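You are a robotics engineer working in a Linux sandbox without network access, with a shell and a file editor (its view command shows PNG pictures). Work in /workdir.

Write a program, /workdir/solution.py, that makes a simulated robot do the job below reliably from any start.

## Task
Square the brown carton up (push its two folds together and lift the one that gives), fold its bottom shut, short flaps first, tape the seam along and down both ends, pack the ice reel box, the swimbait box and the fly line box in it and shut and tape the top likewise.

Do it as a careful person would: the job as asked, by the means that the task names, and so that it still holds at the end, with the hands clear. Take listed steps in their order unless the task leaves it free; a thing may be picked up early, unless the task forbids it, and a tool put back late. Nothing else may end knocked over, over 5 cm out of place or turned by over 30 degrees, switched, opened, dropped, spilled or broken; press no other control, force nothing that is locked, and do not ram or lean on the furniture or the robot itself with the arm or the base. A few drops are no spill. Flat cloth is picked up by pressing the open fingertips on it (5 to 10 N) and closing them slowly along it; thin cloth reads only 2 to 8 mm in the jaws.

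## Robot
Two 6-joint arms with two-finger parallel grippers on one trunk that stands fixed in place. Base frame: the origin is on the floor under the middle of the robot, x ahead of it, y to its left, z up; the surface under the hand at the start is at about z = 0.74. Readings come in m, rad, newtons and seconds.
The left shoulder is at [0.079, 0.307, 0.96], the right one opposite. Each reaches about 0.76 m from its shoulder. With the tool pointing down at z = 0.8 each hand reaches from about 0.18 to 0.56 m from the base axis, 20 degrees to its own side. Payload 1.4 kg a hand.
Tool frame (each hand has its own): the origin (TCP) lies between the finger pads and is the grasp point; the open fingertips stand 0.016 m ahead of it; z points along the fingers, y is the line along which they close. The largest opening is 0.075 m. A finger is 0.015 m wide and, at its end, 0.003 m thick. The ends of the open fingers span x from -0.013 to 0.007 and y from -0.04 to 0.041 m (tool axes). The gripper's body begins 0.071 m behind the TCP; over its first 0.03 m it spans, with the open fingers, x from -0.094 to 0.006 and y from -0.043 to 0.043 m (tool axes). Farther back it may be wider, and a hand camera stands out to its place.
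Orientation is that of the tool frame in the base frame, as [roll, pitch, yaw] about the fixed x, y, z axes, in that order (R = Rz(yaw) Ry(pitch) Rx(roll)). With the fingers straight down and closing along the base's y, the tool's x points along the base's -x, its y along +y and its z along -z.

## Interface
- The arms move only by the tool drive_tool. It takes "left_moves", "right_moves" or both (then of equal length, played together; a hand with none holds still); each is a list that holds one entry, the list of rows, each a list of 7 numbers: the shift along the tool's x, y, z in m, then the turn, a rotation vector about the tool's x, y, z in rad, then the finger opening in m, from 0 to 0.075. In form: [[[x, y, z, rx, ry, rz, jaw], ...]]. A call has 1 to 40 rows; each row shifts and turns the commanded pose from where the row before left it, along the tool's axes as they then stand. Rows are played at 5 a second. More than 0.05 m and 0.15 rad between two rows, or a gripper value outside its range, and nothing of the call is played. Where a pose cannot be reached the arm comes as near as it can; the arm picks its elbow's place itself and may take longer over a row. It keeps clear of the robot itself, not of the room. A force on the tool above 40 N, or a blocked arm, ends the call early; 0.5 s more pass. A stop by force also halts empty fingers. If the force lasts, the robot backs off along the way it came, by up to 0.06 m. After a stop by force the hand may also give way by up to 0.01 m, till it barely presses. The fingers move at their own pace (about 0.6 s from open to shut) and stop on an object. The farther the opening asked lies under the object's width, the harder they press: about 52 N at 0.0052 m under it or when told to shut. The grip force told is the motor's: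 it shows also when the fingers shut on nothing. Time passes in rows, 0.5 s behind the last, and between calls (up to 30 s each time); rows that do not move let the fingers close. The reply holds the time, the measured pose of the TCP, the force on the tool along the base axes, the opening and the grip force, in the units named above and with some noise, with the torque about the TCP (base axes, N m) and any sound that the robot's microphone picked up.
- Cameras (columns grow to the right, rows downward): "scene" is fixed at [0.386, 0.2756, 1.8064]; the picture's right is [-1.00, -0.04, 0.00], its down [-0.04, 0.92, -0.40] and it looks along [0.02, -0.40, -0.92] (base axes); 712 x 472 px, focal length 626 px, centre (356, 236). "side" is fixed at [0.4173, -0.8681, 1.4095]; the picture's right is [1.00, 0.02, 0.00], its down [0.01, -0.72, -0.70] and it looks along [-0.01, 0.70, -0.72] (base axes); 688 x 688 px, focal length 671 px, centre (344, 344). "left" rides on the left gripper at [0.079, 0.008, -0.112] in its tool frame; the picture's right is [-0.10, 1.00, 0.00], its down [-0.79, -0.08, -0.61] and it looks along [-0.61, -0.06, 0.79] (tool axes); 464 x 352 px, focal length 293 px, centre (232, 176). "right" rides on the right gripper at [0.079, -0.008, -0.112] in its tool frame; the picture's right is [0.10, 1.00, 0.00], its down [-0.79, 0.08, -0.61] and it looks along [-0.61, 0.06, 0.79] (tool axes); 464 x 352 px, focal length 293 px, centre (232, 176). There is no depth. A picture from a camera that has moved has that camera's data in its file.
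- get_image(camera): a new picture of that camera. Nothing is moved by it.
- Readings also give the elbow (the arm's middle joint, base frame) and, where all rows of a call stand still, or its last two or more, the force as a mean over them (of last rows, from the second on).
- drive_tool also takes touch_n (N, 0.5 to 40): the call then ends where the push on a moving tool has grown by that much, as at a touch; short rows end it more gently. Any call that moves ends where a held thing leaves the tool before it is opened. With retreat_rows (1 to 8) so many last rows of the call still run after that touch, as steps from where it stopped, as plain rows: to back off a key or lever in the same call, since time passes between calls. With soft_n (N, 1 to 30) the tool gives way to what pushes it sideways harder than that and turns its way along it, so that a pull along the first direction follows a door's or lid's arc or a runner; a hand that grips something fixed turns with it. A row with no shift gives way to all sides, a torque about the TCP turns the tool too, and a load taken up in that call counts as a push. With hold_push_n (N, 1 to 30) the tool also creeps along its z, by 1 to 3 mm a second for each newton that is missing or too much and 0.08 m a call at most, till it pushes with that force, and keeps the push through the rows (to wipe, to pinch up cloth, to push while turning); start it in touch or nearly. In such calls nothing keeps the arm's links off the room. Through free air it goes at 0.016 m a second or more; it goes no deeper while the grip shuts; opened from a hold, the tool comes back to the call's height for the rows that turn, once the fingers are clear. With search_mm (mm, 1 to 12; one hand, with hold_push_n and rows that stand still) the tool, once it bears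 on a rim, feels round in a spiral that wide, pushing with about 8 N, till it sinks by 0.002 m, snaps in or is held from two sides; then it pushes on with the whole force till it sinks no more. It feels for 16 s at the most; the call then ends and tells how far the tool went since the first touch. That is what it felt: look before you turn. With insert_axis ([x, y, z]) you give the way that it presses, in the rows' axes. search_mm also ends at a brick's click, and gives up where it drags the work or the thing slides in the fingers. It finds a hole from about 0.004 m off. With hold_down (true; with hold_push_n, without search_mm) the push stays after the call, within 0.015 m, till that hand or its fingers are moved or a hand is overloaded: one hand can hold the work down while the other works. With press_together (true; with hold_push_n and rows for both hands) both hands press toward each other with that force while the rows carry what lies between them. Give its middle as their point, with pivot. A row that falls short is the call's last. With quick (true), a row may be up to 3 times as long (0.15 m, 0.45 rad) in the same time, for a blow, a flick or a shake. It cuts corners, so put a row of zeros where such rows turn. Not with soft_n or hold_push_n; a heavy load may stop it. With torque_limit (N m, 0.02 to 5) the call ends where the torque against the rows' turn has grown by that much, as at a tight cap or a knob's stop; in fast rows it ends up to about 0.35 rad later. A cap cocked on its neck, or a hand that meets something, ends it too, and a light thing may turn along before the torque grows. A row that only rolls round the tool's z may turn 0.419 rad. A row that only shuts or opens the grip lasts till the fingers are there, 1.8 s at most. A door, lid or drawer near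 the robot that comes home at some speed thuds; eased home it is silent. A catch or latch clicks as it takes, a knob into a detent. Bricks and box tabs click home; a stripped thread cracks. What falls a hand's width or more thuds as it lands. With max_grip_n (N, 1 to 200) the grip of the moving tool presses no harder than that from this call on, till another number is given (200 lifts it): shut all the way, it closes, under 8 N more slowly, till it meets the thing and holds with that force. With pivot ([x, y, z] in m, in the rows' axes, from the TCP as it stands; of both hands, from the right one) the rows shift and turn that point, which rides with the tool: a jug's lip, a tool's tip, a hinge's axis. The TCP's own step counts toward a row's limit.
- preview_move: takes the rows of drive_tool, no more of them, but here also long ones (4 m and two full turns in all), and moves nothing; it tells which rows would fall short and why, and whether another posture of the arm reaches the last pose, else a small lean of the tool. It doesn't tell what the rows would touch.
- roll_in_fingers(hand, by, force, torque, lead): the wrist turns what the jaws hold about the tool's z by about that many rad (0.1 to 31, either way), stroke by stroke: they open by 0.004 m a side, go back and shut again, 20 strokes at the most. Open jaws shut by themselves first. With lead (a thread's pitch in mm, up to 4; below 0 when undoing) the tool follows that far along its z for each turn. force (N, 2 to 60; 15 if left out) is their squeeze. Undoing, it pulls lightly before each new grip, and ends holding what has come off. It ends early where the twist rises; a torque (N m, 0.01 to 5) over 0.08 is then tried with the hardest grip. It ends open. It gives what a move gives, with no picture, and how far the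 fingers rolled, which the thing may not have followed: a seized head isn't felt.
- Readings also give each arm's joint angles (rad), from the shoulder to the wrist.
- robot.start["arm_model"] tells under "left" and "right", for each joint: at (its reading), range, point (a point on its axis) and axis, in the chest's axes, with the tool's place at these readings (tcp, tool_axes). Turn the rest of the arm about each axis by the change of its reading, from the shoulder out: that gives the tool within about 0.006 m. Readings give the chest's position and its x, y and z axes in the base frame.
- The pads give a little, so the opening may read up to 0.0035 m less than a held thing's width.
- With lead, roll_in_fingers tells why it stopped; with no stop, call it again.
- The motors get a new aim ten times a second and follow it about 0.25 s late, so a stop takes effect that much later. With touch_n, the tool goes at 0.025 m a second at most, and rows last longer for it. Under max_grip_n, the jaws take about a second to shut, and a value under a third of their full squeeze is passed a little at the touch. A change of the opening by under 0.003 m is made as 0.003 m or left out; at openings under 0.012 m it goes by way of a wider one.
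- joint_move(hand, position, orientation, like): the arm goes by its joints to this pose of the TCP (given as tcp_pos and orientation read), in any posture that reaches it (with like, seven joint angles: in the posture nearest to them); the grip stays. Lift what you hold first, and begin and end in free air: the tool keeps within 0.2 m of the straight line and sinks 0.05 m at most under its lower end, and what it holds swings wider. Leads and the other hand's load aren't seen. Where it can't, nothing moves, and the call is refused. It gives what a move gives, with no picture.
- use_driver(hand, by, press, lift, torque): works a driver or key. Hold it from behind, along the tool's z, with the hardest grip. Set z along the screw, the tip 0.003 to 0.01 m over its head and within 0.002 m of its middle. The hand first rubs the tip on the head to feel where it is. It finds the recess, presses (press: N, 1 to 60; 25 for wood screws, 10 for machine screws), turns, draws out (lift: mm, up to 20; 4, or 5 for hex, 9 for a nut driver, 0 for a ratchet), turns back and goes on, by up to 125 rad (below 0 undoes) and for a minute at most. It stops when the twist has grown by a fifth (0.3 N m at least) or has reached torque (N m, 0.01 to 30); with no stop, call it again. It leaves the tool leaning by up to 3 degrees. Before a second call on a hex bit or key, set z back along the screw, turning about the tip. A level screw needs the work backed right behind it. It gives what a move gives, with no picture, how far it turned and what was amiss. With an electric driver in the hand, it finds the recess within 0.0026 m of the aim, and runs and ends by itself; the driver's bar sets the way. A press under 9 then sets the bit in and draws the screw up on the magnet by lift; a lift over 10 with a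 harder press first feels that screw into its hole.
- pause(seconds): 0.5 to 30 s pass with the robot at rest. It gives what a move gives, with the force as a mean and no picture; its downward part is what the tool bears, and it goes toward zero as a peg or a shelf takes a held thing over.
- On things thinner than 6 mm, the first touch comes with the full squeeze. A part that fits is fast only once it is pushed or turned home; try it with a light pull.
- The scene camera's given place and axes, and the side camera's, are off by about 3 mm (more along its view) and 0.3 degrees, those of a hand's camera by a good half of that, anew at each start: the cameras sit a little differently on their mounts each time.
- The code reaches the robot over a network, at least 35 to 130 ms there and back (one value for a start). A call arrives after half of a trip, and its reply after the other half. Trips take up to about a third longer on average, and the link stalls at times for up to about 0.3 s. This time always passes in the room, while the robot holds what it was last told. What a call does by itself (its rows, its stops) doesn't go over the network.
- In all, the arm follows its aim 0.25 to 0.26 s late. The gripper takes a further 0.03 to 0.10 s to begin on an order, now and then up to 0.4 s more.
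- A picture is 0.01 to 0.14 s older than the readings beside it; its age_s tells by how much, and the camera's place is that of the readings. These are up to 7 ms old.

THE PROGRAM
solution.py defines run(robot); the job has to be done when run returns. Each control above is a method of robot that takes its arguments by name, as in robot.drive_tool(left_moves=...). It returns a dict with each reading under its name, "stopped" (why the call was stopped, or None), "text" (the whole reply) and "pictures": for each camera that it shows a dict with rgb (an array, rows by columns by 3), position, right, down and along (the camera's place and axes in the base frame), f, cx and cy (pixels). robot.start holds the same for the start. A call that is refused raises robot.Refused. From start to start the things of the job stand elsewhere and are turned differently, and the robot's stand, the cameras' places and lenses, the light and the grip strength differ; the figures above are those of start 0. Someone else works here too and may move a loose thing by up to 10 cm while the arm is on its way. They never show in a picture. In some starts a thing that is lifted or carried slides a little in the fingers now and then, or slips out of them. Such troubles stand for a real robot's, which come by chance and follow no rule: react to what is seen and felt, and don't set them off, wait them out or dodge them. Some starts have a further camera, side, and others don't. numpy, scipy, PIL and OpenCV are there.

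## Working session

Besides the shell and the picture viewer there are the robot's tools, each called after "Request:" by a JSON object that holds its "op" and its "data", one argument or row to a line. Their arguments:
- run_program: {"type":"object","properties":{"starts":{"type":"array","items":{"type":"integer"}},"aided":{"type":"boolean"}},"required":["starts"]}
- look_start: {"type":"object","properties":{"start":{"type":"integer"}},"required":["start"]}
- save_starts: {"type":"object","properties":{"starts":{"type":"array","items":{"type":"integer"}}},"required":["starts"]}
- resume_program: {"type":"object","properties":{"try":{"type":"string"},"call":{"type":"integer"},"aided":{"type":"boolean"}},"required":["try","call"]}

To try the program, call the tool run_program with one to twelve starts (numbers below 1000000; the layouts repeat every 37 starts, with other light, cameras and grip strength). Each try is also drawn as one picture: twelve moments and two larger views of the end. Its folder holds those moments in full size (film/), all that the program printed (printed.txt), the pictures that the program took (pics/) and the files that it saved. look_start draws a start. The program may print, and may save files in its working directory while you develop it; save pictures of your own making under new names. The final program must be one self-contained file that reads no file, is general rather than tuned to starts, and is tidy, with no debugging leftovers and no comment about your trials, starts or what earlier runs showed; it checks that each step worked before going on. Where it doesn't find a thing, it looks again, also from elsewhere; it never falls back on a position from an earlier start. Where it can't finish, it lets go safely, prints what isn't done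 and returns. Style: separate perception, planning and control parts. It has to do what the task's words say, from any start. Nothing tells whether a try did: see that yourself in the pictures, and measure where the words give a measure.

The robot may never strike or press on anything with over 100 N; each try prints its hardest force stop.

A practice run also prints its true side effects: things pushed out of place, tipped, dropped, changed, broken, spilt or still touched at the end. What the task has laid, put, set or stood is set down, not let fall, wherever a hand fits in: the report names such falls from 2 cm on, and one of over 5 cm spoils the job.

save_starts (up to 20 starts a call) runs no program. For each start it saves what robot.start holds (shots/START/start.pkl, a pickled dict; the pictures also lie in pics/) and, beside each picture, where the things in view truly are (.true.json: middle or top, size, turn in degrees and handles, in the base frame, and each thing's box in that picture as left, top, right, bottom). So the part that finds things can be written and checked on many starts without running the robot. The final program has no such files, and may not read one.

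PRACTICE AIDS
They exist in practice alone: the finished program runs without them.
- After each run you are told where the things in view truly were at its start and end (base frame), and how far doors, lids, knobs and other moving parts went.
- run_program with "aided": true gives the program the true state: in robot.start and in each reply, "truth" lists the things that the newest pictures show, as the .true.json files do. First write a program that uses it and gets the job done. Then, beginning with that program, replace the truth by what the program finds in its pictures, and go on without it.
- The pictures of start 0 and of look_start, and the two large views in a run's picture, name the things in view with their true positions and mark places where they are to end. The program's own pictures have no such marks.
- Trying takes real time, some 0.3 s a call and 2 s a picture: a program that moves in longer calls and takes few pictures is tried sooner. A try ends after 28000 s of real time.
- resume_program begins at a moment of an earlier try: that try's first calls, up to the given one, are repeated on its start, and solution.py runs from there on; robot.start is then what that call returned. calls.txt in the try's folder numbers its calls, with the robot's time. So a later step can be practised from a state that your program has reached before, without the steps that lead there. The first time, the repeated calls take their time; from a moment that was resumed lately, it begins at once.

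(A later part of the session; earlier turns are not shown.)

```bash
cd /workdir; cat src/46_plan_items.py src/48_plan_tape.py
```

```text
# ----------------------------------------------------------------------------------------------
# Planning: picking boxes up, setting them aside and packing them
# ----------------------------------------------------------------------------------------------

HOVER = 0.055
FLOOR, SNUG = -0.045, 0.07
BOX_HANDY, GUN_HANDY = vec(0.38, 0.26, TABLE), vec(0.4, -0.48, TABLE)
# The ends of the carton stay free, so that the short flaps can be creased deep into it.
PACKING = {"ice reel box": upright(0.031 * Y, 0), "fly line box": upright(-0.032 * Y, 0), "swimbait box": upright(0 * Y, SHUT)}


def width_in(box, grip):
    return 2 * np.abs(grip[:3, 1]) @ box.solids[0].half


def box_grips(box):
    """Tool poses in a box's frame that take it by two upright faces, and how much speaks against each."""
    half, up = box.solids[0].half, np.rint(box.frame[2, :3])
    tilt, camera, along = grid(np.arange(-60, 61, 5) * DEG, vec(-1, 1), vec(-0.6, -0.3, 0, 0.3, 0.6))
    grips, costs = [], []
    for closing in np.eye(3):
        if closing @ up == 0 and closing @ half < 0.03:
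            length = cross(up, closing)
            axes = tool_axes(swung(-up, length, tilt), camera[:, None] * swung(length, up, tilt))
            spots = along[:, None] * length * half + (np.abs(up) @ half - 0.023) * up
            grips.append(placed(TIP, axes, spots))
            costs.append(0.12 * np.abs(along) + 0.03 * np.abs(tilt))
    return np.concatenate(grips), np.concatenate(costs)


def picks(scene, name, hand):
    """The grips with which a hand can take a box where it lies, and their worth."""
    box = scene.things[name]
    grips, costs = box_grips(box)
    tools = box.frame @ grips
    score = worth(hand, [tools, shifted(tools, HOVER * Z)], OPEN, scene.blocks(name), slack=0.004)
    palms = arm_balls(hand, tools, OPEN)[:, PALM]
    score = np.minimum(score, PER_METRE * clearance(palms, [TABLE_BLOCK] + box.blocks()))
    keep = (score > LEAST) & (clearance(arm_balls(hand, tools, OPEN), [TABLE_BLOCK]) > 0.002)
    return grips[keep], score[keep], costs[keep]


def parking_spots(scene, name, keep_free, count=72):
    """Poses for a box in easy reach of the left hand, away from other things and from some blocks."""
    box = scene.things[name]
    frames = scattered(box.frame, spots_in((0.24, 0.62), (0.1, 0.45), 0.025), np.arange(0, 360, 30) * DEG)
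    rim = apply(frames, box.solids[0].rim(0, 0.03))
    points = with_radii(rim, np.zeros(rim.shape[1]))
    room = np.min([clearance(points, scene.blocks(name)) - 0.03, clearance(points, keep_free),
                   scene.inland(rim).min(axis=1) - 0.015], axis=0)
    reach = np.linalg.norm(frames[:, :2, 3] - ARM_BASE["left"][:2], axis=1)
    score = 2 * np.minimum(room, 0.02) - np.maximum(np.abs(reach - 0.33) - 0.07, 0) - 0.15 * gap(frames, box.frame)[0]
    order = np.argsort(-score)
    return frames[order[room[order] > min(0, max(room.max() - 0.005, -0.01))][:count]]


def plan_transfer(scene, name, goals):
    """A hand, its grip on a box and one of the goals, for a move across the table."""
    plans = []
    for hand in HANDS:
        grips, first, costs = picks(scene, name, hand)
        for rank, goal in enumerate(goals if len(grips) else ()):
            tools = goal @ grips
            score = worth(hand, [tools, shifted(tools, HOVER * Z)], OPEN, scene.blocks(name), score=first)
            rating = np.where(score > LEAST, 1 + np.minimum(score, 0.25) - costs - 0.0005 * rank, 0)
            plans.append((rating.max(), hand, grips[rating.argmax()], goal))
    return plans[best(vec(0, *[plan[0] for plan in plans]), "move the " + name) - 1][1:]


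def plan_pull(scene, name):
    """A stroke that presses on a thing which is out of a good grip's reach, and draws it toward where it is handy."""
    thing, (handy, push) = scene.things[name], (GUN_HANDY, 10) if name == GUN else (BOX_HANDY, 4)
    top = thing.blocks()[-1].frame[:3, 3] * (1, 1, 2) - TABLE * Z
    length, turn = grid(vec(0.05, 0.08, 0.12), np.arange(0, 360, 15) * DEG)
    ways, rim = length[:, None] * swung(X, Y, turn), np.vstack([block.rim(0, 0.03) for block in thing.solids])
    swept = np.concatenate([apply(shifted(thing.frame, share * ways), rim) for share in (0.3, 0.6, 1)], axis=1)
    room = np.minimum(clearance(with_radii(swept, np.zeros(swept.shape[1])), scene.blocks(name) + TRUNK),
                      scene.inland(swept).min(axis=1))
    axes, blocks = attitudes(range(0, 61, 10), 20), scene.blocks(name) + [TABLE_BLOCK]
    gains = 10 * np.minimum(room, 0.015) - np.linalg.norm(top + ways - handy, axis=1)

    def pull(choice):
        hand, k = choice
        spots = top + np.linspace(0, 1, 4)[:, None] * ways[k]
        score = worth(hand, [placed(TIP, axes, spot) for spot in (spots[0] + 0.03 * Z, spots[0], spots[-1])], 0, blocks)
        score -= 0.5 * np.maximum(np.abs(axes[:, 2, 0]) - 0.45, 0)
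        return min(score.max(), 0.2) + 4 * gains[k], pressed_along(hand, axes[best(score, "reach the " + name)], spots, push)

    return best_plan(pull, itertools.product(HANDS, np.argsort(-gains)[:6]))[1]


def backed(board, depth):
    """A board made thicker on its outer face, so that it cannot pass between the balls that stand for a hand."""
    return Block(board.frame @ pose(depth / 2 * Z), 2 * board.half + depth * Z)


def packing_ways(carton, box, level):
    """Ways for a box from over the carton down to its place, by moment and candidate, and how much speaks against each.

    The hand fills the carton nearly from end to end, so the box may lean, dip and shift a little to suit it.
    """
    spot = PACKING[box.name]
    lean, half_turn, dip, shift = grid(np.sign(spot[1, 3]) * vec(8, 12, 16)[:3 if spot[1, 3] else 1] * DEG, vec(0, np.pi),
                                       np.linspace(-10, 10, 9) * DEG, np.linspace(-0.008, 0.008, 5))
    up = np.rint(box.frame[2, :3])
    length = Y if up[0] else X
    axes = (rot(lean[:, None] * X) @ spot[:3, :3] @ rot(dip[:, None] * Y) @ rot(half_turn[:, None] * Z)
            @ np.array([length, cross(up, length), up]))
    heights = level - (axes[:, 2] @ box.corners().T).min(axis=1)
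    goals = pose(apply(spot, shift[:, None] * X) + heights[:, None] * Z, axes)
    over = (crease(Y)[2] + FLAP + 0.015 - level) * Z - 0.5 * spot[1, 3] * Y
    ways = np.array([shifted(goals, rise) for rise in (over, over / 2 + 0.0275 * Z, 0.055 * Z, 0.025 * Z, 0 * Z)])
    return carton.frame @ ways, 0.1 * np.abs(lean) + 0.25 * np.abs(dip) + 2 * np.abs(shift)


def plan_packing(scene, name, level, held=None):
    """The worth, the hand, its grip on a box, and the box's way down to a level in the carton.

    Held is the hand and the grip, if the box has been taken already.
    """
    carton, box, plans = scene.carton, scene.things[name], []
    blocks = scene.blocks(CARTON, *ITEMS) + [backed(board, 0.02) for board in carton.blocks()]
    ways, against = packing_ways(carton, box, level)
    for hand in held[:1] if held else HANDS:
        grips, first, costs = (held[1][None], vec(AMPLE), vec(0)) if held else picks(scene, name, hand)
        way, grip = np.nonzero(np.abs((ways[-1, :, None] @ grips)[..., 2, 0]) < 0.25)
        if len(way):
            tools = ways[::-1, way] @ grips[grip]
            score = worth(hand, tools, width_in(box, grips[0]) + 0.006, blocks, slack=0.005 if held else 0.001)
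            rating = 2 * np.minimum(score, 0.2) + 0.2 * np.minimum(first[grip], 0.2) - 0.2 * costs[grip] - against[way]
            k = np.argmax(rating + (score > (LEAST if held else SNUG)))
            plans.append((score[k] * (held is not None or score[k] > SNUG), hand, grips[grip[k]], ways[:, way[k]]))
    return plans[best(vec(0, *[plan[0] for plan in plans]), "pack the " + name) - 1]


def packing_stands(scene, name, level):
    """Poses on the table from which a box can be packed, for one that cannot be from where it lies."""
    box = scene.things[name]
    spots = (spot for spot in parking_spots(scene, name, [scene.carton.hull()], 240)[::5]
             if planned_worth(plan_packing, scene.having(at(box, spot)), name, level))
    return list(itertools.islice(spots, 8))


# ----------------------------------------------------------------------------------------------
# Planning: taping. The roller goes up the end wall at +x, along the seam and down the other end wall.
# It presses only on the faces and rounds the corners freely; the left hand holds the carton meanwhile
# ----------------------------------------------------------------------------------------------

ON_END, ON_TOP = INSIDE[0] / 2 + BOARD + ROLLER_RADIUS, LID + ROLLER_RADIUS
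END_PUSH, TOP_PUSH, HOLD_PUSHES, HOLD_OPENING = 6.5, 10, (20, 16), 0.03
TAPE_BEGIN, TAPE_END, OVER_FLAPS, OVER_TOP = 0.0, 0.007, 0.07, 0.035


def roller_legs(first, last):
    """The roller's x and z, the gun's slope in degrees and the push along x and z; first and last are slopes.

    The tape parts if the roller takes hold again far from where it left off, so the corners are rounded closely.
    """
    return {
        "start": [(ON_END + 0.03, TAPE_BEGIN, first, 0, 0), (ON_END, TAPE_BEGIN, first, 0, 0),
                  (ON_END, TAPE_BEGIN, first, -END_PUSH, 0), (ON_END, 0.042, first, -END_PUSH, 0)],
        "corner": [(ON_END, 0.042, first, 0, 0), (0.134, 0.058, first, 0, 0), (0.129, 0.072, -86, 0, 0),
                   (0.105, 0.072, -82, 0, 0), (0.103, ON_TOP, -82, 0, 0), (0.103, ON_TOP, -82, 0, -TOP_PUSH),
                   (0.04, ON_TOP, -78, -1, -TOP_PUSH)],
        "seam": [(-0.03, ON_TOP, -65, -1, -TOP_PUSH), (-0.102, ON_TOP, -50, -1, -TOP_PUSH),
                 (-0.102, ON_TOP, -50, -1, 0), (-0.112, 0.07, -48, 0, 0), (-0.136, 0.068, last, 0, 0),
                 (-0.138, 0.041, last, 0, 0)],
        "end": [(-ON_END, 0.041, last, 0, 0), (-ON_END, 0.041, last, END_PUSH, 0),
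                (-ON_END, TAPE_END, last, END_PUSH, -1)],
        "cut": [(-ON_END, TAPE_END, -48, END_PUSH, 0), (-ON_END - 0.005, TAPE_END - 0.002, -60, END_PUSH, 0),
                (-ON_END - 0.005, TAPE_END - 0.002, -60, 0, 0), (-ON_END - 0.035, TAPE_END + 0.01, -60, 0, 0)],
    }


def roller_stroke(carton, grip, leg):
    x, z, slope, *push = np.array(leg, float).T
    ahead, up = swung(X, Z, slope * DEG), swung(Z, -X, slope * DEG)
    guns = placed(ROLLER, np.stack([ahead, up, cross(ahead, up)], axis=-1), np.column_stack([x, 0 * x, z]))
    forces = np.column_stack([push[0], 0 * x, push[1]]) @ carton.frame[:3, :3].T
    return Stroke("right", carton.frame @ guns @ grip, forces, apply(inverse(grip), ROLLER))


class Hold:
    """Candidate poses, in the carton's frame, in which the left fingertips lie on a spot of its shut top."""

    def __init__(self, scene, axes, spots, opening, hover, costs=0):
        self.points = np.where(axes[:, 2:, 0] > 0, TIP_HEEL, TIP_TOE)
        self.grips = placed(self.points, axes, spots + LID * Z)
        tools = scene.carton.frame @ self.grips
        score = worth("left", [tools, shifted(tools, hover * Z)], opening, scene.blocks(CARTON, GUN))
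        balls = arm_balls("left", tools, opening)
        body = clearance(balls[:, PALM.start:], [scene.carton.folded(range(4), SHUT).hull()])
        self.score = np.minimum(score, PER_METRE * (body - 0.004)) - costs
        self.good = np.argsort(-self.score)[:np.clip(np.sum(self.score > 0), 1, 250)]
        self.balls = balls[self.good]

    def beside(self, other_arm):
        """The worth, pose and touching point of the best candidate, given all that the other arm sweeps."""
        score = np.minimum(self.score[self.good], apart(self.balls, other_arm))
        score += 0.05 * self.score[self.good]
        return score.max(), self.grips[self.good[score.argmax()]], self.points[self.good[score.argmax()]]


def seam_hold(scene):
    """The open fingers stand astride the seam, so that each closes one long flap."""
    tilt, camera, along = grid(np.arange(0, 71, 5) * DEG, vec(-1, 1), vec(-0.075, -0.06, -0.045))
    axes = tool_axes(swung(-Z, X, tilt), camera[:, None] * swung(X, Z, tilt))
    return Hold(scene, axes, along[:, None] * X, 0.05, OVER_FLAPS)


def top_hold(scene):
    """Both fingertips press on the top, so that the carton does not slide away from the roller."""
    tilt, azimuth, camera, x, y = grid(np.arange(10, 71, 10) * DEG, np.arange(0, 360, 15) * DEG, vec(-1, 1),
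                                       vec(-0.03, 0, 0.03, 0.06), vec(0, 0.03, 0.05))
    axes = tool_axes(swung(-Z, swung(X, Y, azimuth), tilt), camera[:, None] * swung(swung(X, Y, azimuth), Z, tilt))
    return Hold(scene, axes, np.column_stack([x, y, 0 * x]), HOLD_OPENING, OVER_TOP, 0.4 * y + 0.3 * np.abs(x))


class Taping:
    """The grip on the gun, its slopes at both ends and the left hand's two holds, for the carton as it stands."""

    def __init__(self, scene, grips=None):
        self.scene, self.load = scene, scene.things[GUN].load
        self.blocks = scene.blocks(CARTON, GUN) + [TABLE_BLOCK]
        grips = gun_grip(np.ones(3), np.full(3, -0.045), vec(0, 10, 20) * DEG) if grips is None else grips
        holds, plans = (seam_hold(scene), top_hold(scene)), []
        for grip in grips:
            start = max((self.rated(grip, first, 0, ["start", "corner"], holds[0]) for first in (-86, -92, -100)),
                        key=lambda plan: plan[0])
            end = max((self.rated(grip, 0, last, ["end", "cut"], holds[1]) for last in (-40, -35, -30)),
                      key=lambda plan: plan[0] + 0.003 * plan[2])
            rest = self.rated(grip, 0, end[2], ["seam"])[0]
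            plans.append((min(start[0], end[0], rest) + 0.05 * (start[0] + end[0]), grip, start, end))
        self.worth, self.grip, start, end = plans[best(vec(*[plan[0] for plan in plans]), "tape the seam")]
        self.legs, self.holds = roller_legs(start[1], end[2]), (start[3], end[3])

    def rated(self, grip, first, last, names, hold=None):
        legs = roller_legs(first, last)
        tools = roller_stroke(self.scene.carton, grip, sum((legs[name] for name in names), [])).tools
        score = worth("right", tools[:, None], 0.022, self.blocks, self.load(grip))[0]
        if hold is None or score < LEAST:
            return score, first, last, None
        swept = arm_balls("right", tools[[0, len(tools) // 2, -1]], 0.022, self.load(grip)[::2])
        held, *touch = hold.beside(swept[:, PALM.start:].reshape(-1, 4))
        return min(score, held), first, last, touch

    def stroke(self, name):
        return roller_stroke(self.scene.carton, self.grip, self.legs[name])

    def pressed(self, index, heights, pushes):
        """A stroke of the left hand through some heights over one of its holds."""
        grip, point = self.holds[index]
        tools = shifted(self.scene.carton.frame @ grip, vec(*heights)[:, None] * Z)
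        return Stroke("left", tools, -vec(*pushes)[:, None] * Z, point)

    def backed(self, name):
        """A leg down the far end, with the hold that takes up most of the roller's sideways push."""
        roller = self.stroke(name)
        hold = self.pressed(1, [0] * len(roller.tools), [HOLD_PUSHES[1]] * len(roller.tools))
        hold.forces = hold.forces - 0.6 * roller.forces * (1, 1, 0)
        return roller, hold

    def left_over_top(self, index, tool):
        """How far the left fingertips of a tool at this pose are over the shut carton's top."""
        return apply(inverse(self.scene.carton.frame) @ tool, self.holds[index][1])[2] - LID


def plan_taping(scene):
    taping = Taping(scene)
    return taping.worth, taping
```

Request:
{"op": "resume_program", "data": {
  "try": "083_start16",
  "call": 89,
  "aided": true
}}

```text
start 16: the program ran to its end; ended at 397 s after 215 calls; force stops 0; side effects: none; picture: runs/084_start16/film.png
truly, at the start (base frame, m): ice reel box middle [0.498, 0.075, 0.76], turned -73.0 degrees; brown carton inside top [0.455, -0.135, 0.818], turned -78.0 degrees; swimbait box middle [0.624, 0.073, 0.755], turned -47.0 degrees; fly line box middle [0.571, 0.24, 0.757], turned -104.0 degrees; brown carton front bottom flap middle [0.412, -0.145, 0.742], turned to 0.0 degrees (shut 90.0, open 0.0); brown carton left bottom flap middle [0.408, -0.11, 0.748], turned to 0.0 degrees (shut 90.0, open 0.0); brown carton back bottom flap middle [0.444, -0.291, 0.751], turned to 0.0 degrees (shut 90.0, open 0.0); brown carton left wall middle [0.491, -0.092, 0.748], turned to 2.0 degrees (shut 90.0, open 0.0); brown carton right bottom flap middle [0.455, -0.325, 0.744], turned to -0.0 degrees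 (shut 90.0, open 0.0); brown carton back wall middle [0.531, -0.272, 0.751], turned to 178.0 degrees (shut 90.0, open 0.0); brown carton right wall middle [0.538, -0.307, 0.744], turned to 2.0 degrees (shut 90.0, open 0.0); brown carton left top flap middle [0.574, -0.074, 0.748], turned to 0.0 degrees (shut 90.0, open 0.0); brown carton front top flap middle [0.586, -0.107, 0.742], turned to 0.0 degrees (shut 90.0, open 0.0); brown carton back top flap middle [0.618, -0.253, 0.751], turned to 0.0 degrees (shut 90.0, open 0.0); brown carton right top flap middle [0.621, -0.289, 0.744], turned to -0.0 degrees (shut 90.0, open 0.0)
truly, at the end (base frame, m): brown carton middle [0.424, -0.106, 0.742], turned -101.0 degrees; ice reel box middle [0.44, 0.221, 0.76], turned -14.0 degrees; swimbait box middle [0.47, 0.343, 0.755], turned 13.0 degrees; fly line box middle [0.571, 0.24, 0.757], turned -104.0 degrees; brown carton back bottom flap middle [0.33, -0.123, 0.891], turned to 0.5 degrees (shut 90.0, open 0.0); brown carton left wall middle [0.442, -0.013, 0.817], turned to 76.9 degrees (shut 90.0, open 0.0); brown carton left bottom flap middle [0.359, 0.003, 0.817], turned to -0.0 degrees (shut 90.0, open 0.0); brown carton back wall middle [0.418, -0.14, 0.892], turned to 103.1 degrees (shut 90.0, open 0.0); brown carton left top flap middle [0.526, -0.03, 0.817], turned to 0.3 degrees (shut 90.0, open 0.0); brown carton right bottom flap middle [0.316, -0.217, 0.816], turned to -0.1 degrees (shut 90.0, open 0.0); brown carton right wall middle [0.399, -0.233, 0.816], turned to 76.9 degrees (shut 90.0, open 0.0); brown carton back top flap middle [0.505, -0.157, 0.892], turned to 0.0 degrees (shut 90.0, open 0.0); brown carton front bottom flap middle [0.337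, -0.089, 0.742], turned to 0.1 degrees (shut 90.0, open 0.0); brown carton right top flap middle [0.483, -0.249, 0.816], turned to 0.0 degrees (shut 90.0, open 0.0); brown carton front top flap middle [0.511, -0.123, 0.742], turned to 0.0 degrees (shut 90.0, open 0.0)
truly, parts that move: brown carton front bottom flap turns from 90 (shut) to 0 (open) degrees: 0 at the start, 0 to 0.1 on the way, 0.1 at the end; brown carton left bottom flap turns from 90 (shut) to 0 (open) degrees: 0 at the start, 0 to 0 on the way, -0 at the end; brown carton back bottom flap turns from 90 (shut) to 0 (open) degrees: 0 at the start, 0 to 0.6 on the way, 0.5 at the end; brown carton left wall turns from 90 (shut) to 0 (open) degrees: 2 at the start, 2 to 135 on the way, 76.9 at the end; brown carton right bottom flap turns from 90 (shut) to 0 (open) degrees: -0 at the start, -0.1 to -0 on the way, -0.1 at the end; brown carton back wall turns from 90 (shut) to 0 (open) degrees: 178 at the start, 45 to 178 on the way, 103.1 at the end; brown carton right wall turns from 90 (shut) to 0 (open) degrees: 2 at the start, 2 to 135 on the way, 76.9 at the end; brown carton left top flap turns from 90 (shut) to 0 (open) degrees: 0 at the start, 0 to 0.3 on the way, 0.3 at the end
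state 083_start16/state_3.pkl 0.0
FAILED 3 squaring the carton up Stuck('too many attempts have failed') achieve:2573<square_up:2692<run:3153
```

```bash
cd /workdir; ls runs | tail -3; grep -n "PRINT\|=====" runs/084_start16/log.txt | head -30; sed -n 1,90p runs/084_start16/log.txt | cut -c1-230
```

```text
083_start28
083_start34
084_start16
1:PRINT state 083_start16/state_3.pkl 0.0
3:[90 150s] ===== 3 squaring the carton up real=1
136:PRINT FAILED 3 squaring the carton up Stuck('too many attempts have failed') achieve:2573<square_up:2692<run:3153
PRINT state 083_start16/state_3.pkl 0.0
[90 150s] pause (0.5,) w2 b 0 -0 0 0 t 0 -0 0 0 @0.432,-0.061,0.742 y-101 t0
[90 150s] ===== 3 squaring the carton up real=1
[92 150s]    fit tape gun 116 138 0.84
[92 150s] LOC tape gun (0.565,-0.547,0.769,11) ['sc', 'si'] err[ 1.5 -1.   0. ] +0.9d tilt0 
[92 150s]    fit ice reel box 8 11 0.73
[92 150s] LOC ice reel box (0.440,0.220,0.760,166) ['sc', 'si'] err[-0.1 -0.6  0. ] +0.0d tilt0 
[92 150s]    fit fly line box 21 23 0.91
[92 150s] LOC fly line box (0.570,0.239,0.757,76) ['sc', 'si'] err[-1.2 -1.   0.5] +0.2d tilt0 
[92 150s]    fit swimbait box 7 12 0.58
[92 150s] LOC swimbait box (0.470,0.344,0.755,-167) ['sc', 'si'] err[-0.4  0.9  0. ] -0.2d tilt0 
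[93 153s] approach:2605>travel | l[0.458 0.075 0.79 ] e[ 4. -1.  2.] 0.8d F[-3.  1.  0.] g0 
[94 154s] approach:2605>travel | l[0.455 0.076 0.789] e[1. 0. 1.] 0.4d F[ 0. -0.  1.] g0 
[95 156s] approach:2605>travel | r[ 0.381 -0.304  0.803] e[ 0. -0.  1.] 0.6d F[0. 0. 0.] g75 
[99 156s]    fit brown carton 268 300 0.89
[99 156s] LOC brown carton (0.414,-0.136,0.746,-101) ['sc', 'si', 'le', 'ri'] err[-3.5 -1.1 -0.2] +0.1d lean-88.0 up[0. 0. 0. 0.]  w2 b 0 -0 0 0 t 0 -0 0 0 @0.432,-0.061,0.742 y-101 t0
[100 158s] square:2699 | l[0.451 0.076 0.749] e[-1.  1.  1.] 0.6d F[-0.  2.  3.] g0 f0:table-7 | r[ 0.378 -0.306  0.765] e[-0. -1.  4.] 0.2d F[ 1. -1. 10.] g75 f0:table-3 w2 b 0 -0 0 0 t 0 -0 0 0 @0.432,-0.061,0.742 y-101 t0
[101 160s] square:2702 | l[0.448 0.061 0.749] e[-1.  1. -0.] 0.8d F[-2.  1.  1.] g0 f0:lw+2 f0:table-6 | r[ 0.378 -0.306  0.774] e[-1. -1.  0.] 0.2d F[ 1.  0. -2.] g75 w2 b 0 -0 0 0 t 0 -0 0 0 @0.432,-0.061,0.742 y-101 t0
[103 162s] square:2702 | l[0.448 0.062 0.747] e[-2. -8. 12.] 3.9d F[ 4.  2. 12.] g0 f0:table-8 | r[ 0.381 -0.283  0.774] e[-2. -1.  1.] 0.3d F[-1. -0. -1.] g75 f0:bw-3 f0:rw-1 w2 b 0 -0 0 0 t 0 -0 0 0 @0.432,-0.061,0.742 y-101 t0
[105 164s] square:2702 | l[0.445 0.054 0.749] e[  8.  36. -12.] 9.4d F[ 3. 22. 10.] g0 f3:lw-2 f1:table-6 | r[ 0.383 -0.273  0.777] e[-11. -55. -30.] 18.7d F[ -3. -22.   1.] g75 f0:bw-4 f0:rw-2 w2 b 0 -0 0 0 t 0 -0 0 0 @0.433,-0.0
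[107 166s] square:2702 | l[0.446 0.058 0.748] e[ 3. 17.  0.] 3.4d F[ 5. 13. 12.] g0 f2:lw-1 f0:table-7 | r[ 0.384 -0.274  0.796] e[ -7. -30. -13.] 9.9d F[ -2. -13.   1.] g75 f1:bw-5 f1:rw+0 w10 b 0 -0 0 0 t 0 -0 0 0 @0.433,-0.057,
[109 168s] square:2702 | l[0.447 0.06  0.747] e[-1. -1.  9.] 1.7d F[ 1.  4. 10.] g0 f2:lw+1 f0:table-8 | r[ 0.385 -0.273  0.824] e[ -3. -12.  -4.] 3.6d F[-2. -5. -0.] g75 f1:bw-4 f1:rw-1 w9 b 0 -0 0 0 t 0 -0 0 0 @0.433,-0.057,0.75
[111 169s] square:2702 | l[0.447 0.061 0.747] e[-2. -6. 11.] 3.2d F[-1.  4.  9.] g0 f2:lw+1 f0:table-9 | r[ 0.386 -0.262  0.861] e[ -4. -17.  -5.] 5.2d F[-1. -8. -0.] g75 f1:bw-3 f1:rw-0 w9 b 0 -0 0 0 t 0 -0 0 0 @0.434,-0.056,0.76
[113 171s] square:2702 | l[0.447 0.062 0.747] e[-2. -7. 12.] 3.7d F[ 2.  1. 10.] g0 f2:lw-1 f0:table-8 | r[ 0.393 -0.221  0.894] e[ -5. -13.  -4.] 3.8d F[-1. -3.  0.] g75 f0:bw-4 f1:rw-1 w49 b 0 -0 0 0 t 0 -0 0? 0 @0.432,-0.058,0.
[115 173s] square:2702 | l[0.447 0.062 0.747] e[-2. -8. 12.] 3.8d F[1. 0. 8.] g0 f2:lw+0 f0:table-8 | r[ 0.405 -0.168  0.916] e[-2. -8. -1.] 2.4d F[-2. -2.  0.] g75 f1:bw-4 f0:rw-1 w76 b 0 -0 0 0 t 0 -0 0 0 @0.433,-0.059,0.743 y-1
[117 175s] square:2702 | l[0.447 0.062 0.747] e[-2. -8. 12.] 3.8d F[1. 1. 9.] g0 f2:lw+1 f0:table-8 | r[ 0.409 -0.142  0.919] e[-3. -7.  0.] 1.8d F[-2. -2. -0.] g75 f0:bw-4 f1:rw-2 w87 b 0 -0 0 0 t 0 -0 0 0 @0.432,-0.059,0.743 y-1
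[119 176s] square:2703 | r[ 0.41  -0.13   0.916] e[ 0. 13. 22.] 5.1d F[ 1. -0. 27.] g74 f1:bw+0 f1:rw-5 w94 b 0 -0 0 0 t 0 -0 0 0 @0.432,-0.059,0.743 y-101 t1
[120 179s] square:2704 | l[0.465 0.143 0.866] e[ 0. -1. -2.] 0.9d F[ 1.  0. -1.] g0 w95 b 0 -0 0 0 t 0 -0 0 0 @0.432,-0.059,0.742 y-101 t0
[121 181s] square:2705 | r[ 0.416 -0.105  0.909] e[ 0.  5. 11.] 1.9d F[ 1.  1. 14.] g74 f1:bw-2 f0:rw-4 w100 b 0 -0 0 0 t 0 -0 0 0 @0.432,-0.059,0.742 y-101 t0
[123 183s] square:2705 | r[ 0.424 -0.071  0.899] e[2. 8. 9.] 2.7d F[0. 1. 9.] g74 f1:bw-1 f0:rw-5 w115 b 0 -0 0 0 t 0 -0 0 0 @0.432,-0.059,0.742 y-101 t0
[125 185s] square:2705 | r[ 0.428 -0.047  0.88 ] e[0. 3. 6.] 1.6d F[-1.  1.  4.] g75 f0:bw-2 f0:rw-4 w130 b 0 -0 0 0 t 0 -0 0 0 @0.431,-0.067,0.744 y-101 t1
[127 186s] square:2705 | r[ 0.425 -0.036  0.866] e[-7. -9. 12.] 1.9d F[-0. -4. 18.] g75 f0:bw-5 f1:rw-1 w135 b -0 -0 0 0 t -0 -0 0 0 @0.430,-0.073,0.742 y-101 t0
[129 195s] pause (8,) w135 b -0 -0 0 0 t -0 -0 0 0 @0.430,-0.072,0.742 y-101 t0
[130 197s] square:2707 | r[ 0.427 -0.057  0.883] e[1. 3. 0.] 0.8d F[2. 2. 2.] g75 f1:bw-1 f0:rw-3 w128 b -0 -0 0 0 t -0 -0 0 0 @0.429,-0.074,0.742 y-101 t0
[132 199s] square:2707 | r[ 0.417 -0.114  0.909] e[2. 7. 7.] 2.2d F[2. 3. 8.] g74 f1:bw+0 f0:rw-4 w104 b -0 -0 0 0 t -0 -0 0 0 @0.429,-0.074,0.742 y-101 t0
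[134 201s] square:2707 | r[ 0.401 -0.182  0.904] e[ -4. -10.   5.] 2.4d F[ 0. -4. 12.] g75 f1:bw-5 f0:rw-3 w75 b -0 -0 0 0 t -0 -0 0 0 @0.429,-0.074,0.742 y-101 t0
[136 203s] square:2707 | r[ 0.403 -0.184  0.942] e[ 1. -1. -1.] 0.4d F[ 1.  1. -0.] g75 w77 b -0 -0 0 0 t -0 -0 0 0 @0.429,-0.074,0.742 y-101 t0
[139 203s]    fit brown carton 166 180 0.92
[140 208s] inspect:2454>travel | l[ 0.321 -0.016  1.   ] e[-3.  0.  2.] 0.9d F[-1.  1. -1.] g0 
[142 215s] inspect:2454>travel | r[ 0.321 -0.276  0.847] e[-1. -1. -1.] 0.7d F[-0. -0.  1.] g75 
[145 215s]    fit brown carton 340 408 0.83
[145 215s] LOC brown carton (0.424,-0.093,0.817,-101) ['le', 'ri', 'sc', 'si'] err[-2.  -2.3 -0.2] -0.1d lean-12.9 up[-0. -0.  0.  0.]  w77 b -0 -0 0 0 t -0 -0 0 0 @0.429,-0.074,0.742 y-101 t0
[146 219s] approach:2605>travel | l[0.451 0.061 0.789] e[ 1. -0.  1.] 0.9d F[ 1. -0.  0.] g0 
[147 223s] approach:2605>travel | r[ 0.377 -0.321  0.804] e[ 1. -1.  2.] 0.4d F[ 0. -1.  0.] g75 
[151 223s]    fit brown carton 211 237 0.89
[151 223s] LOC brown carton (0.426,-0.089,0.817,-101) ['sc', 'si', 'le', 'ri'] err[-0.1  1.6 -0.3] +0.0d lean-13.0 up[-0. -0. -0.  0.]  w77 b -0 -0 0 0 t -0 -0 0 0 @0.429,-0.074,0.742 y-101 t0
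[152 225s] square:2699 | l[0.452 0.066 0.749] e[-0.  1.  2.] 0.7d F[-3. -1.  1.] g0 f0:table-6 | r[ 0.379 -0.316  0.766] e[ 0. -1.  4.] 0.4d F[-1. -2.  7.] g75 f1:table-3 w77 b -0 -0 0 0 t -0 -0 0 0 @0.429,-0.074,0.742 y-101 t0
[153 230s] square:2702 | l[0.448 0.05  0.75 ] e[-1.  1.  1.] 1.0d F[0. 1. 0.] g0 f1:lw-1 f0:table-5 | r[ 0.4   -0.203  0.915] e[-1. -1.  0.] 0.5d F[-1.  0. -1.] g75 w86 b -0 -0 0 0 t -0 -0 0 0 @0.431,-0.071,0.742 y-101 t0
[155 232s] square:2702 | l[0.448 0.052 0.747] e[-2. -8. 12.] 3.4d F[2. 0. 8.] g0 f2:lw+2 f0:table-8 | r[ 0.403 -0.178  0.917] e[-2. -1.  3.] 0.5d F[-0. -0. -0.] g75 w86 b -0 -0 0 0 t -0 -0 0 0 @0.431,-0.071,0.742 y-101 t0
[157 233s] square:2702 | l[0.448 0.052 0.747] e[-2. -8. 12.] 3.4d F[2. 0. 8.] g0 f2:lw+2 f0:table-8 | r[ 0.403 -0.178  0.917] e[-2. -1.  3.] 0.5d F[-1. -0.  0.] g75 w86 b -0 -0 0 0 t -0 -0 0 0 @0.431,-0.071,0.742 y-101 t0
[159 234s] square:2702 | l[0.448 0.051 0.747] e[-2. -8. 12.] 3.4d F[0. 0. 8.] g0 f2:lw+2 f0:table-8 | r[ 0.403 -0.178  0.917] e[-2. -1.  3.] 0.5d F[-2. -1. -0.] g75 w86 b -0 -0 0 0 t -0 -0 0 0 @0.431,-0.071,0.742 y-101 t0
[161 235s] square:2702 | l[0.448 0.051 0.747] e[-2. -8. 12.] 3.4d F[1. 0. 9.] g0 f2:lw+2 f0:table-8 | r[ 0.404 -0.178  0.917] e[-2. -1.  3.] 0.6d F[-1. -0.  1.] g75 w86 b -0 -0 0 0 t -0 -0 0 0 @0.431,-0.071,0.742 y-101 t0
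[163 236s] square:2702 | l[0.448 0.051 0.747] e[-2. -8. 12.] 3.4d F[ 1. -0.  9.] g0 f2:lw+2 f0:table-8 | r[ 0.404 -0.178  0.917] e[-2. -1.  3.] 0.6d F[-1. -0.  0.] g75 w86 b -0 -0 0 0 t -0 -0 0 0 @0.431,-0.071,0.742 y-101 t0
[165 237s] square:2702 | l[0.448 0.051 0.747] e[-2. -8. 12.] 3.4d F[ 1. -0.  8.] g0 f2:lw+2 f0:table-8 | r[ 0.404 -0.178  0.917] e[-2. -1.  3.] 0.6d F[-0. -1.  1.] g75 w86 b -0 -0 0 0 t -0 -0 0 0 @0.431,-0.071,0.742 y-101 t0
[167 238s] square:2702 | l[0.448 0.051 0.747] e[-2. -8. 12.] 3.4d F[0. 0. 8.] g0 f2:lw+2 f0:table-8 | r[ 0.405 -0.17   0.919] e[-2. -0.  3.] 0.7d F[-1.  0.  0.] g75 w86 b -0 -0 0 0 t -0 -0 0 0 @0.431,-0.071,0.742 y-101 t0
[169 240s] square:2702 | l[0.448 0.051 0.747] e[-2. -8. 12.] 3.4d F[1. 1. 9.] g0 f2:lw+0 f0:table-8 | r[ 0.411 -0.146  0.921] e[-0. -1.  3.] 0.5d F[-2. -1. -1.] g75 f1:bw-3 f1:rw-2 w90 b -0 -0 0 0 t -0 -0 0 0 @0.431,-0.070,0.742 y
[171 241s] square:2703 | r[ 0.414 -0.133  0.918] e[ 4. 20. 24.] 7.8d F[ 2.  2. 23.] g74 f1:bw+3 f1:rw-3 w99 b -0 -0 0 0 t 0 -0 0 0 @0.431,-0.070,0.742 y-100 t0
[172 244s] square:2704 | l[0.466 0.133 0.867] e[ 1. -0. -1.] 0.8d F[-1.  0. -1.] g0 w99 b -0 -0 0 0 t 0 -0 0 0 @0.431,-0.071,0.742 y-100 t0
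[173 246s] square:2705 | r[ 0.419 -0.111  0.909] e[ 2.  9. 11.] 3.3d F[ 0.  1. 11.] g74 f1:bw-0 f1:rw-5 w103 b -0 -0 0 0 t 0 -0 0 0 @0.431,-0.071,0.742 y-100 t0
[175 248s] square:2705 | r[ 0.425 -0.08   0.898] e[2. 9. 9.] 3.3d F[1. 2. 7.] g74 f1:bw-1 f1:rw-5 w116 b -0 -0 0 0 t 0 -0 0 0 @0.431,-0.071,0.742 y-100 t0
[177 250s] square:2705 | r[ 0.429 -0.058  0.88 ] e[1. 3. 5.] 1.5d F[-2.  0.  2.] g75 f1:bw-3 f0:rw-3 w130 b -0 -0 0 0 t 0 -0 0 0 @0.429,-0.080,0.742 y-101 t0
[179 252s] square:2705 | r[ 0.429 -0.047  0.866] e[ -4. -10.  12.] 1.3d F[ 0. -3. 19.] g75 f0:bw-5 f1:rw-1 w135 b -0 -0 0 0 t 0 -0 0 0 @0.429,-0.082,0.742 y-101 t0
[181 260s] pause (8,) w135 b -0 -0 0 0 t 0 -0 0 0 @0.429,-0.082,0.742 y-101 t0
[182 262s] square:2707 | r[ 0.427 -0.069  0.884] e[1. 1. 1.] 0.6d F[1. 1. 2.] g75 f1:bw-1 f0:rw-3 w127 b -0 -0 0 0 t 0 0 0 0 @0.428,-0.085,0.742 y-101 t0
[184 264s] square:2707 | r[ 0.417 -0.123  0.909] e[2. 7. 7.] 2.4d F[3. 2. 8.] g74 f1:bw+0 f1:rw-4 w104 b -0 -0 0 0 t 0 0 0 0 @0.428,-0.085,0.742 y-101 t0
[186 266s] square:2707 | r[ 0.401 -0.192  0.904] e[ -3. -11.   6.] 2.6d F[ 1. -4. 12.] g75 f1:bw-4 f1:rw-2 w75 b -0 -0 0 0 t 0 0 0 0 @0.428,-0.085,0.742 y-101 t0
[188 268s] square:2707 | r[ 0.401 -0.195  0.942] e[-1. -1. -1.] 0.4d F[ 0.  0. -0.] g75 w77 b -0 -0 0 0 t 0 0 0 0 @0.428,-0.085,0.742 y-101 t0
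[191 268s]    fit brown carton 172 185 0.93
[192 272s] inspect:2454>travel | l[0.429 0.105 0.868] e[1. 2. 0.] 1.1d F[-0.  0. -0.] g0 
[194 276s] inspect:2454>travel | r[ 0.322 -0.305  0.885] e[-1.  0.  1.] 0.6d F[ 0. -1.  1.] g75 
[197 276s]    fit brown carton 466 531 0.88
[197 276s] LOC brown carton (0.422,-0.103,0.817,-101) ['le', 'ri', 'sc', 'si'] err[-3.2 -1.2 -0.2] +0.1d lean-13.0 up[-0. -0.  0.  0.]  w77 b -0 -0 0 0 t 0 0 0 0 @0.428,-0.085,0.742 y-101 t0
[198 280s] approach:2605>travel | l[0.447 0.05  0.792] e[-1. -1.  4.] 0.8d F[1. 0. 1.] g0 
[199 281s] approach:2605>travel | l[0.448 0.051 0.787] e[-0. -0. -1.] 0.2d F[ 2. -0.  1.] g0 
[200 283s] approach:2605>travel | r[ 0.376 -0.329  0.805] e[1. 0. 2.] 0.8d F[-1.  1.  1.] g75 
[204 283s]    fit brown carton 212 234 0.91
[204 283s] LOC brown carton (0.424,-0.101,0.816,-101) ['sc', 'si', 'le', 'ri'] err[-0.2  1.2 -0.2] +0.0d lean-13.6 up[-0. -0. -0.  0.]  w77 b -0 -0 0 0 t 0 0 0 0 @0.428,-0.085,0.742 y-101 t0
[205 286s] square:2699 | l[0.451 0.054 0.748] e[-0.  1.  1.] 0.7d F[-2.  1.  3.] g0 f0:table-7 | r[ 0.379 -0.327  0.766] e[1. 0. 4.] 0.7d F[ 0. -1.  6.] g75 f1:table-3 w77 b -0 -0 0 0 t 0 0 0 0 @0.428,-0.085,0.742 y-101 t0
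[206 291s] square:2702 | l[0.449 0.04  0.749] e[ 0.  2. -1.] 0.4d F[0. 4. 2.] g0 f4:lw-1 f0:table-6 | r[ 0.399 -0.215  0.915] e[-1. -2.  1.] 0.5d F[-0.  0. -0.] g75 w86 b -0 -0 0 0 t 0 0 0 0 @0.430,-0.080,0.742 y-101 t0
[208 293s] square:2702 | l[0.448 0.041 0.746] e[-1. -7. 12.] 3.3d F[-1.  3. 11.] g0 f4:lw-0 f0:table-9 | r[ 0.403 -0.191  0.918] e[-1. -2.  3.] 0.5d F[-1. -1. -1.] g75 w86 b -0 -0 0 0 t 0 0 0 0 @0.430,-0.080,0.742 y-101 t0
[210 294s] square:2702 | l[0.448 0.041 0.746] e[-0. -7. 12.] 3.3d F[-0.  4. 12.] g0 f4:lw-0 f0:table-9 | r[ 0.403 -0.191  0.918] e[-1. -2.  3.] 0.6d F[-2. -1. -1.] g75 w86 b -0 -0 0 0 t 0 0 0 0 @0.430,-0.080,0.742 y-101 t0
[212 295s] square:2702 | l[0.448 0.041 0.746] e[-0. -7. 12.] 3.3d F[-1.  3. 11.] g0 f4:lw-0 f0:table-9 | r[ 0.403 -0.191  0.918] e[-1. -1.  3.] 0.6d F[-1. -1.  0.] g75 w86 b -0 -0 0 0 t 0 0 0 0 @0.430,-0.080,0.742 y-101 t0
[214 296s] square:2702 | l[0.448 0.041 0.746] e[-0. -7. 12.] 3.3d F[-1.  3. 12.] g0 f4:lw-0 f0:table-9 | r[ 0.403 -0.191  0.918] e[-1. -1.  3.] 0.6d F[-2.  0.  0.] g75 w86 b -0 -0 0 0 t 0 0 0 0 @0.430,-0.080,0.742 y-101 t0
[216 297s] square:2702 | l[0.448 0.041 0.746] e[-0. -7. 12.] 3.3d F[-1.  3. 11.] g0 f4:lw-0 f0:table-9 | r[ 0.403 -0.191  0.918] e[-1. -1.  3.] 0.6d F[-1.  1. -1.] g75 w86 b -0 -0 0 0 t 0 0 0 0 @0.430,-0.080,0.742 y-101 t0
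[218 298s] square:2702 | l[0.448 0.041 0.746] e[-0. -7. 12.] 3.3d F[ 0.  2. 12.] g0 f4:lw-0 f0:table-9 | r[ 0.403 -0.191  0.918] e[-1. -1.  3.] 0.6d F[-1. -1.  0.] g75 w86 b -0 -0 0 0 t 0 0 0 0 @0.430,-0.080,0.742 y-101 t0
[220 299s] square:2702 | l[0.448 0.041 0.746] e[-0. -7. 12.] 3.3d F[-0.  2. 11.] g0 f4:lw-0 f0:table-9 | r[ 0.404 -0.182  0.919] e[-2. -1.  3.] 0.6d F[-1.  0.  0.] g75 w86 b -0 -0 0 0 t 0 0 0 0 @0.430,-0.080,0.742 y-101 t0
[222 300s] square:2702 | l[0.448 0.041 0.746] e[-0. -7. 12.] 3.3d F[ 0.  3. 12.] g0 f4:lw+0 f0:table-9 | r[ 0.41  -0.158  0.921] e[-1. -2.  2.] 0.4d F[-1. -0.  0.] g75 f1:bw-3 f1:rw-2 w89 b -0 -0 0 0 t 0 0 0 0 @0.430,-0.080,0.742 
[224 302s] square:2703 | r[ 0.412 -0.147  0.918] e[ 3. 18. 23.] 6.9d F[ 1.  2. 23.] g74 f1:bw+2 f1:rw-3 w97 b -0 -0 0 0 t 0 0 0 0 @0.430,-0.080,0.742 y-101 t0
[225 304s] square:2704 | l[0.465 0.124 0.864] e[ 1.  2. -4.] 0.9d F[-2. -0. -0.] g0 w97 b -0 -0 0 0 t 0 0 0 0 @0.430,-0.080,0.742 y-101 t0
[226 306s] square:2705 | r[ 0.417 -0.124  0.91 ] e[ 2.  7. 12.] 3.1d F[-0.  0. 12.] g74 f1:bw-1 f0:rw-4 w102 b -0 -0 0 0 t 0 0 0 0 @0.430,-0.080,0.742 y-101 t0
```

```bash
cd /workdir; awk '/===== 3/,0' runs/083_start16/log.txt | cut -c1-330 | head -40; echo; for d in runs/08[0-3]_start* runs/07[0-9]_start*; do [ -f $d/log.txt ] && echo $d $(awk '/===== 3/,/===== 4/' $d/log.txt | grep -o "lean[-0-9.]*" | tr '\n' ' '); done | grep lean
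```

```text
[89 149s] ===== 3 squaring the carton up real=197
[91 149s]    fit tape gun 119 138 0.86
[91 149s] LOC tape gun (0.566,-0.547,0.769,11) ['sc', 'si'] err[ 1.5 -0.9  0. ] +0.9d tilt0 (stale)
[91 149s]    fit ice reel box 8 11 0.73
[91 149s] LOC ice reel box (0.440,0.220,0.760,166) ['sc', 'si'] err[-0.1 -0.6  0. ] +0.0d tilt0 
[91 149s]    fit fly line box 21 23 0.91
[91 149s] LOC fly line box (0.570,0.239,0.757,76) ['sc', 'si'] err[-1.2 -1.   0.5] +0.2d tilt0 
[91 149s]    fit swimbait box 6 12 0.50
[91 149s] LOC swimbait box (0.470,0.344,0.755,-167) ['sc', 'si'] err[-0.4  0.9  0. ] -0.2d tilt0 
[92 152s] approach:2605>travel | l[0.457 0.075 0.791] e[ 3. -1.  3.] 0.8d F[-2.  0.  1.] g0 
[93 153s] approach:2605>travel | l[0.455 0.077 0.787] e[ 1.  0. -1.] 0.4d F[-2. -0.  1.] g0 
[94 155s] approach:2605>travel | r[ 0.381 -0.304  0.803] e[ 1. -0.  0.] 0.3d F[-1. -0.  0.] g75 
[98 155s]    fit brown carton 259 298 0.87
[98 155s] LOC brown carton (0.414,-0.136,0.746,-101) ['sc', 'si', 'le', 'ri'] err[-3.3 -1.1 -0.2] +0.1d lean-88.0 up[0. 0. 0. 0.]  w2 b 0 -0 0 0 t 0 -0 0 0 @0.432,-0.061,0.742 y-101 t0
[99 157s] square:2699 | l[0.452 0.076 0.749] e[0. 1. 1.] 0.6d F[-2.  1.  4.] g0 f0:table-7 | r[ 0.379 -0.306  0.765] e[ 0. -1.  4.] 0.3d F[ 1. -1.  9.] g74 f0:table-3 w2 b 0 -0 0 0 t 0 -0 0 0 @0.432,-0.061,0.742 y-101 t0
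[101 168s] square:2702 | l[0.446 0.054 0.747] e[ -3. -15.  12.] 5.4d F[-2. -4.  6.] g0 f0:table-8 | r[ 0.411 -0.135  0.92 ] e[-1. -0.  2.] 0.6d F[-1. -0. -0.] g75 w2 b 0 -0 0 0 t 0 0 0 0 @0.424,-0.097,0.742 y-100 t0
[102 169s] square:2703 | r[ 0.409 -0.144  0.898] e[-1. -0.  3.] 0.3d F[-0.  0.  1.] g75 w2 b 0 -0 0 0 t 0 0 0 0 @0.424,-0.097,0.742 y-100 t0
[103 172s] square:2704 | l[0.466 0.142 0.865] e[ 1. -2. -3.] 0.9d F[-2.  0.  0.] g0 w2 b 0 -0 0 0 t 0 0 0 0 @0.424,-0.097,0.742 y-100 t0
[104 177s] square:2705 | r[ 0.432 -0.028  0.856] e[-0. -2.  2.] 0.3d F[-2. -1.  1.] g75 w2 b 0 -0 0 0 t 0 0 0 0 @0.424,-0.097,0.742 y-100 t0
[105 185s] pause (8,) w2 b 0 -0 0 0 t 0 0 0 0 @0.424,-0.097,0.742 y-100 t0
[106 190s] square:2707 | r[ 0.403 -0.184  0.944] e[ 1. -1.  0.] 0.3d F[ 0.  1. -1.] g75 w2 b 0 -0 0 0 t 0 0 0 0 @0.424,-0.097,0.742 y-100 t0
[108 190s]    fit brown carton 11 187 0.06
[108 190s]    find brown carton 90 257 0.35 2
[109 195s] inspect:2454>travel | l[ 0.408 -0.007  0.882] e[-1.  1. -2.] 0.8d F[ 2. -0. -0.] g0 
[111 198s] inspect:2454>travel | r[ 0.269 -0.346  0.956] e[-0. -1.  0.] 0.4d F[ 0. -1. -1.] g75 
[114 198s]    fit brown carton 140 526 0.27
[114 198s]    find brown carton 147 520 0.28 4
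[114 198s]    find brown carton 148 529 0.28 4
[115 210s] search:2414>travel | l[0.269 0.442 0.96 ] e[3. 1. 1.] 1.1d F[1. 1. 0.] g0 
[116 213s] search:2414>travel | r[ 0.236 -0.48   1.039] e[ 2. -1. -1.] 0.5d F[-1.  1. -1.] g75 
[118 213s]    find brown carton 155 553 0.28 4
[119 221s] look_over:2376>travel | r[ 0.297 -0.484  0.989] e[ 1.  1. -0.] 0.4d F[ 1. -1.  1.] g75 
[120 221s]    find brown carton 180 607 0.30 5
[121 231s] look_over:2376>travel | l[0.297 0.307 0.937] e[ 3.  2. -1.] 0.6d F[-1.  1.  0.] g0 
[122 232s] look_over:2376>travel | l[0.292 0.304 0.937] e[-1. -0. -0.] 0.4d F[ 1. -0. -0.] g0 
[123 232s]    find brown carton 184 675 0.27 6
[124 242s] look_over:2376>travel | l[0.516 0.286 0.908] e[-1. -2.  2.] 0.5d F[-3.  1. -1.] g0 
[125 242s]    find brown carton 187 759 0.25 7
[126 254s] look_over:2376>travel | r[ 0.306 -0.13   0.968] e[ 2. -1.  1.] 0.6d F[-1.  0. -1.] g75 
[127 254s]    find brown carton 188 835 0.23 8

runs/080_start1 lean-88.0 lean-9.8
runs/080_start13 lean-88.0 lean-7.1
runs/080_start19 lean-88.0 lean-2.9 lean-2.7
runs/080_start3 lean-88.0 lean-4.0
runs/080_start4 lean-88.0 lean-10.8
runs/081_start10 lean-88.0 lean1.1
runs/081_start20 lean-88.0 lean-6.5
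runs/081_start31 lean-88.0 lean-1.3 lean-1.3
runs/081_start7 lean-88.0 lean-5.1
runs/081_start8 lean-88.0 lean-12.8 lean-14.2 lean-10.9
runs/081_start9 lean-88.0 lean-12.6 lean-13.9 lean-9.8
runs/083_start11 lean-88.0 lean1.6
runs/083_start12 lean-88.0 lean-7.2
runs/083_start14 lean-88.0 lean3.0
runs/083_start15 lean-88.0 lean-7.4
runs/083_start16 lean-88.0
runs/083_start17 lean-88.0 lean-6.8
runs/083_start28 lean-88.0 lean-11.4
runs/083_start34 lean-88.0 lean-12.3 lean-12.2 lean-7.6
runs/074_start0 lean-88.0 lean-10.7
runs/074_start1 lean-88.0 lean-5.1
runs/074_start2 lean-88.0 lean-7.9
runs/074_start3 lean-88.0 lean-4.8
runs/074_start4 lean-88.0 lean1.0
runs/074_start5 lean-88.0 lean-9.1
runs/077_start0 lean-88.0 lean-7.0
runs/077_start1 lean-88.0 lean-6.0
runs/077_start3 lean-88.0 lean-10.1
runs/077_start4 lean-88.0
runs/077_start5 lean-88.0 lean-4.7
```

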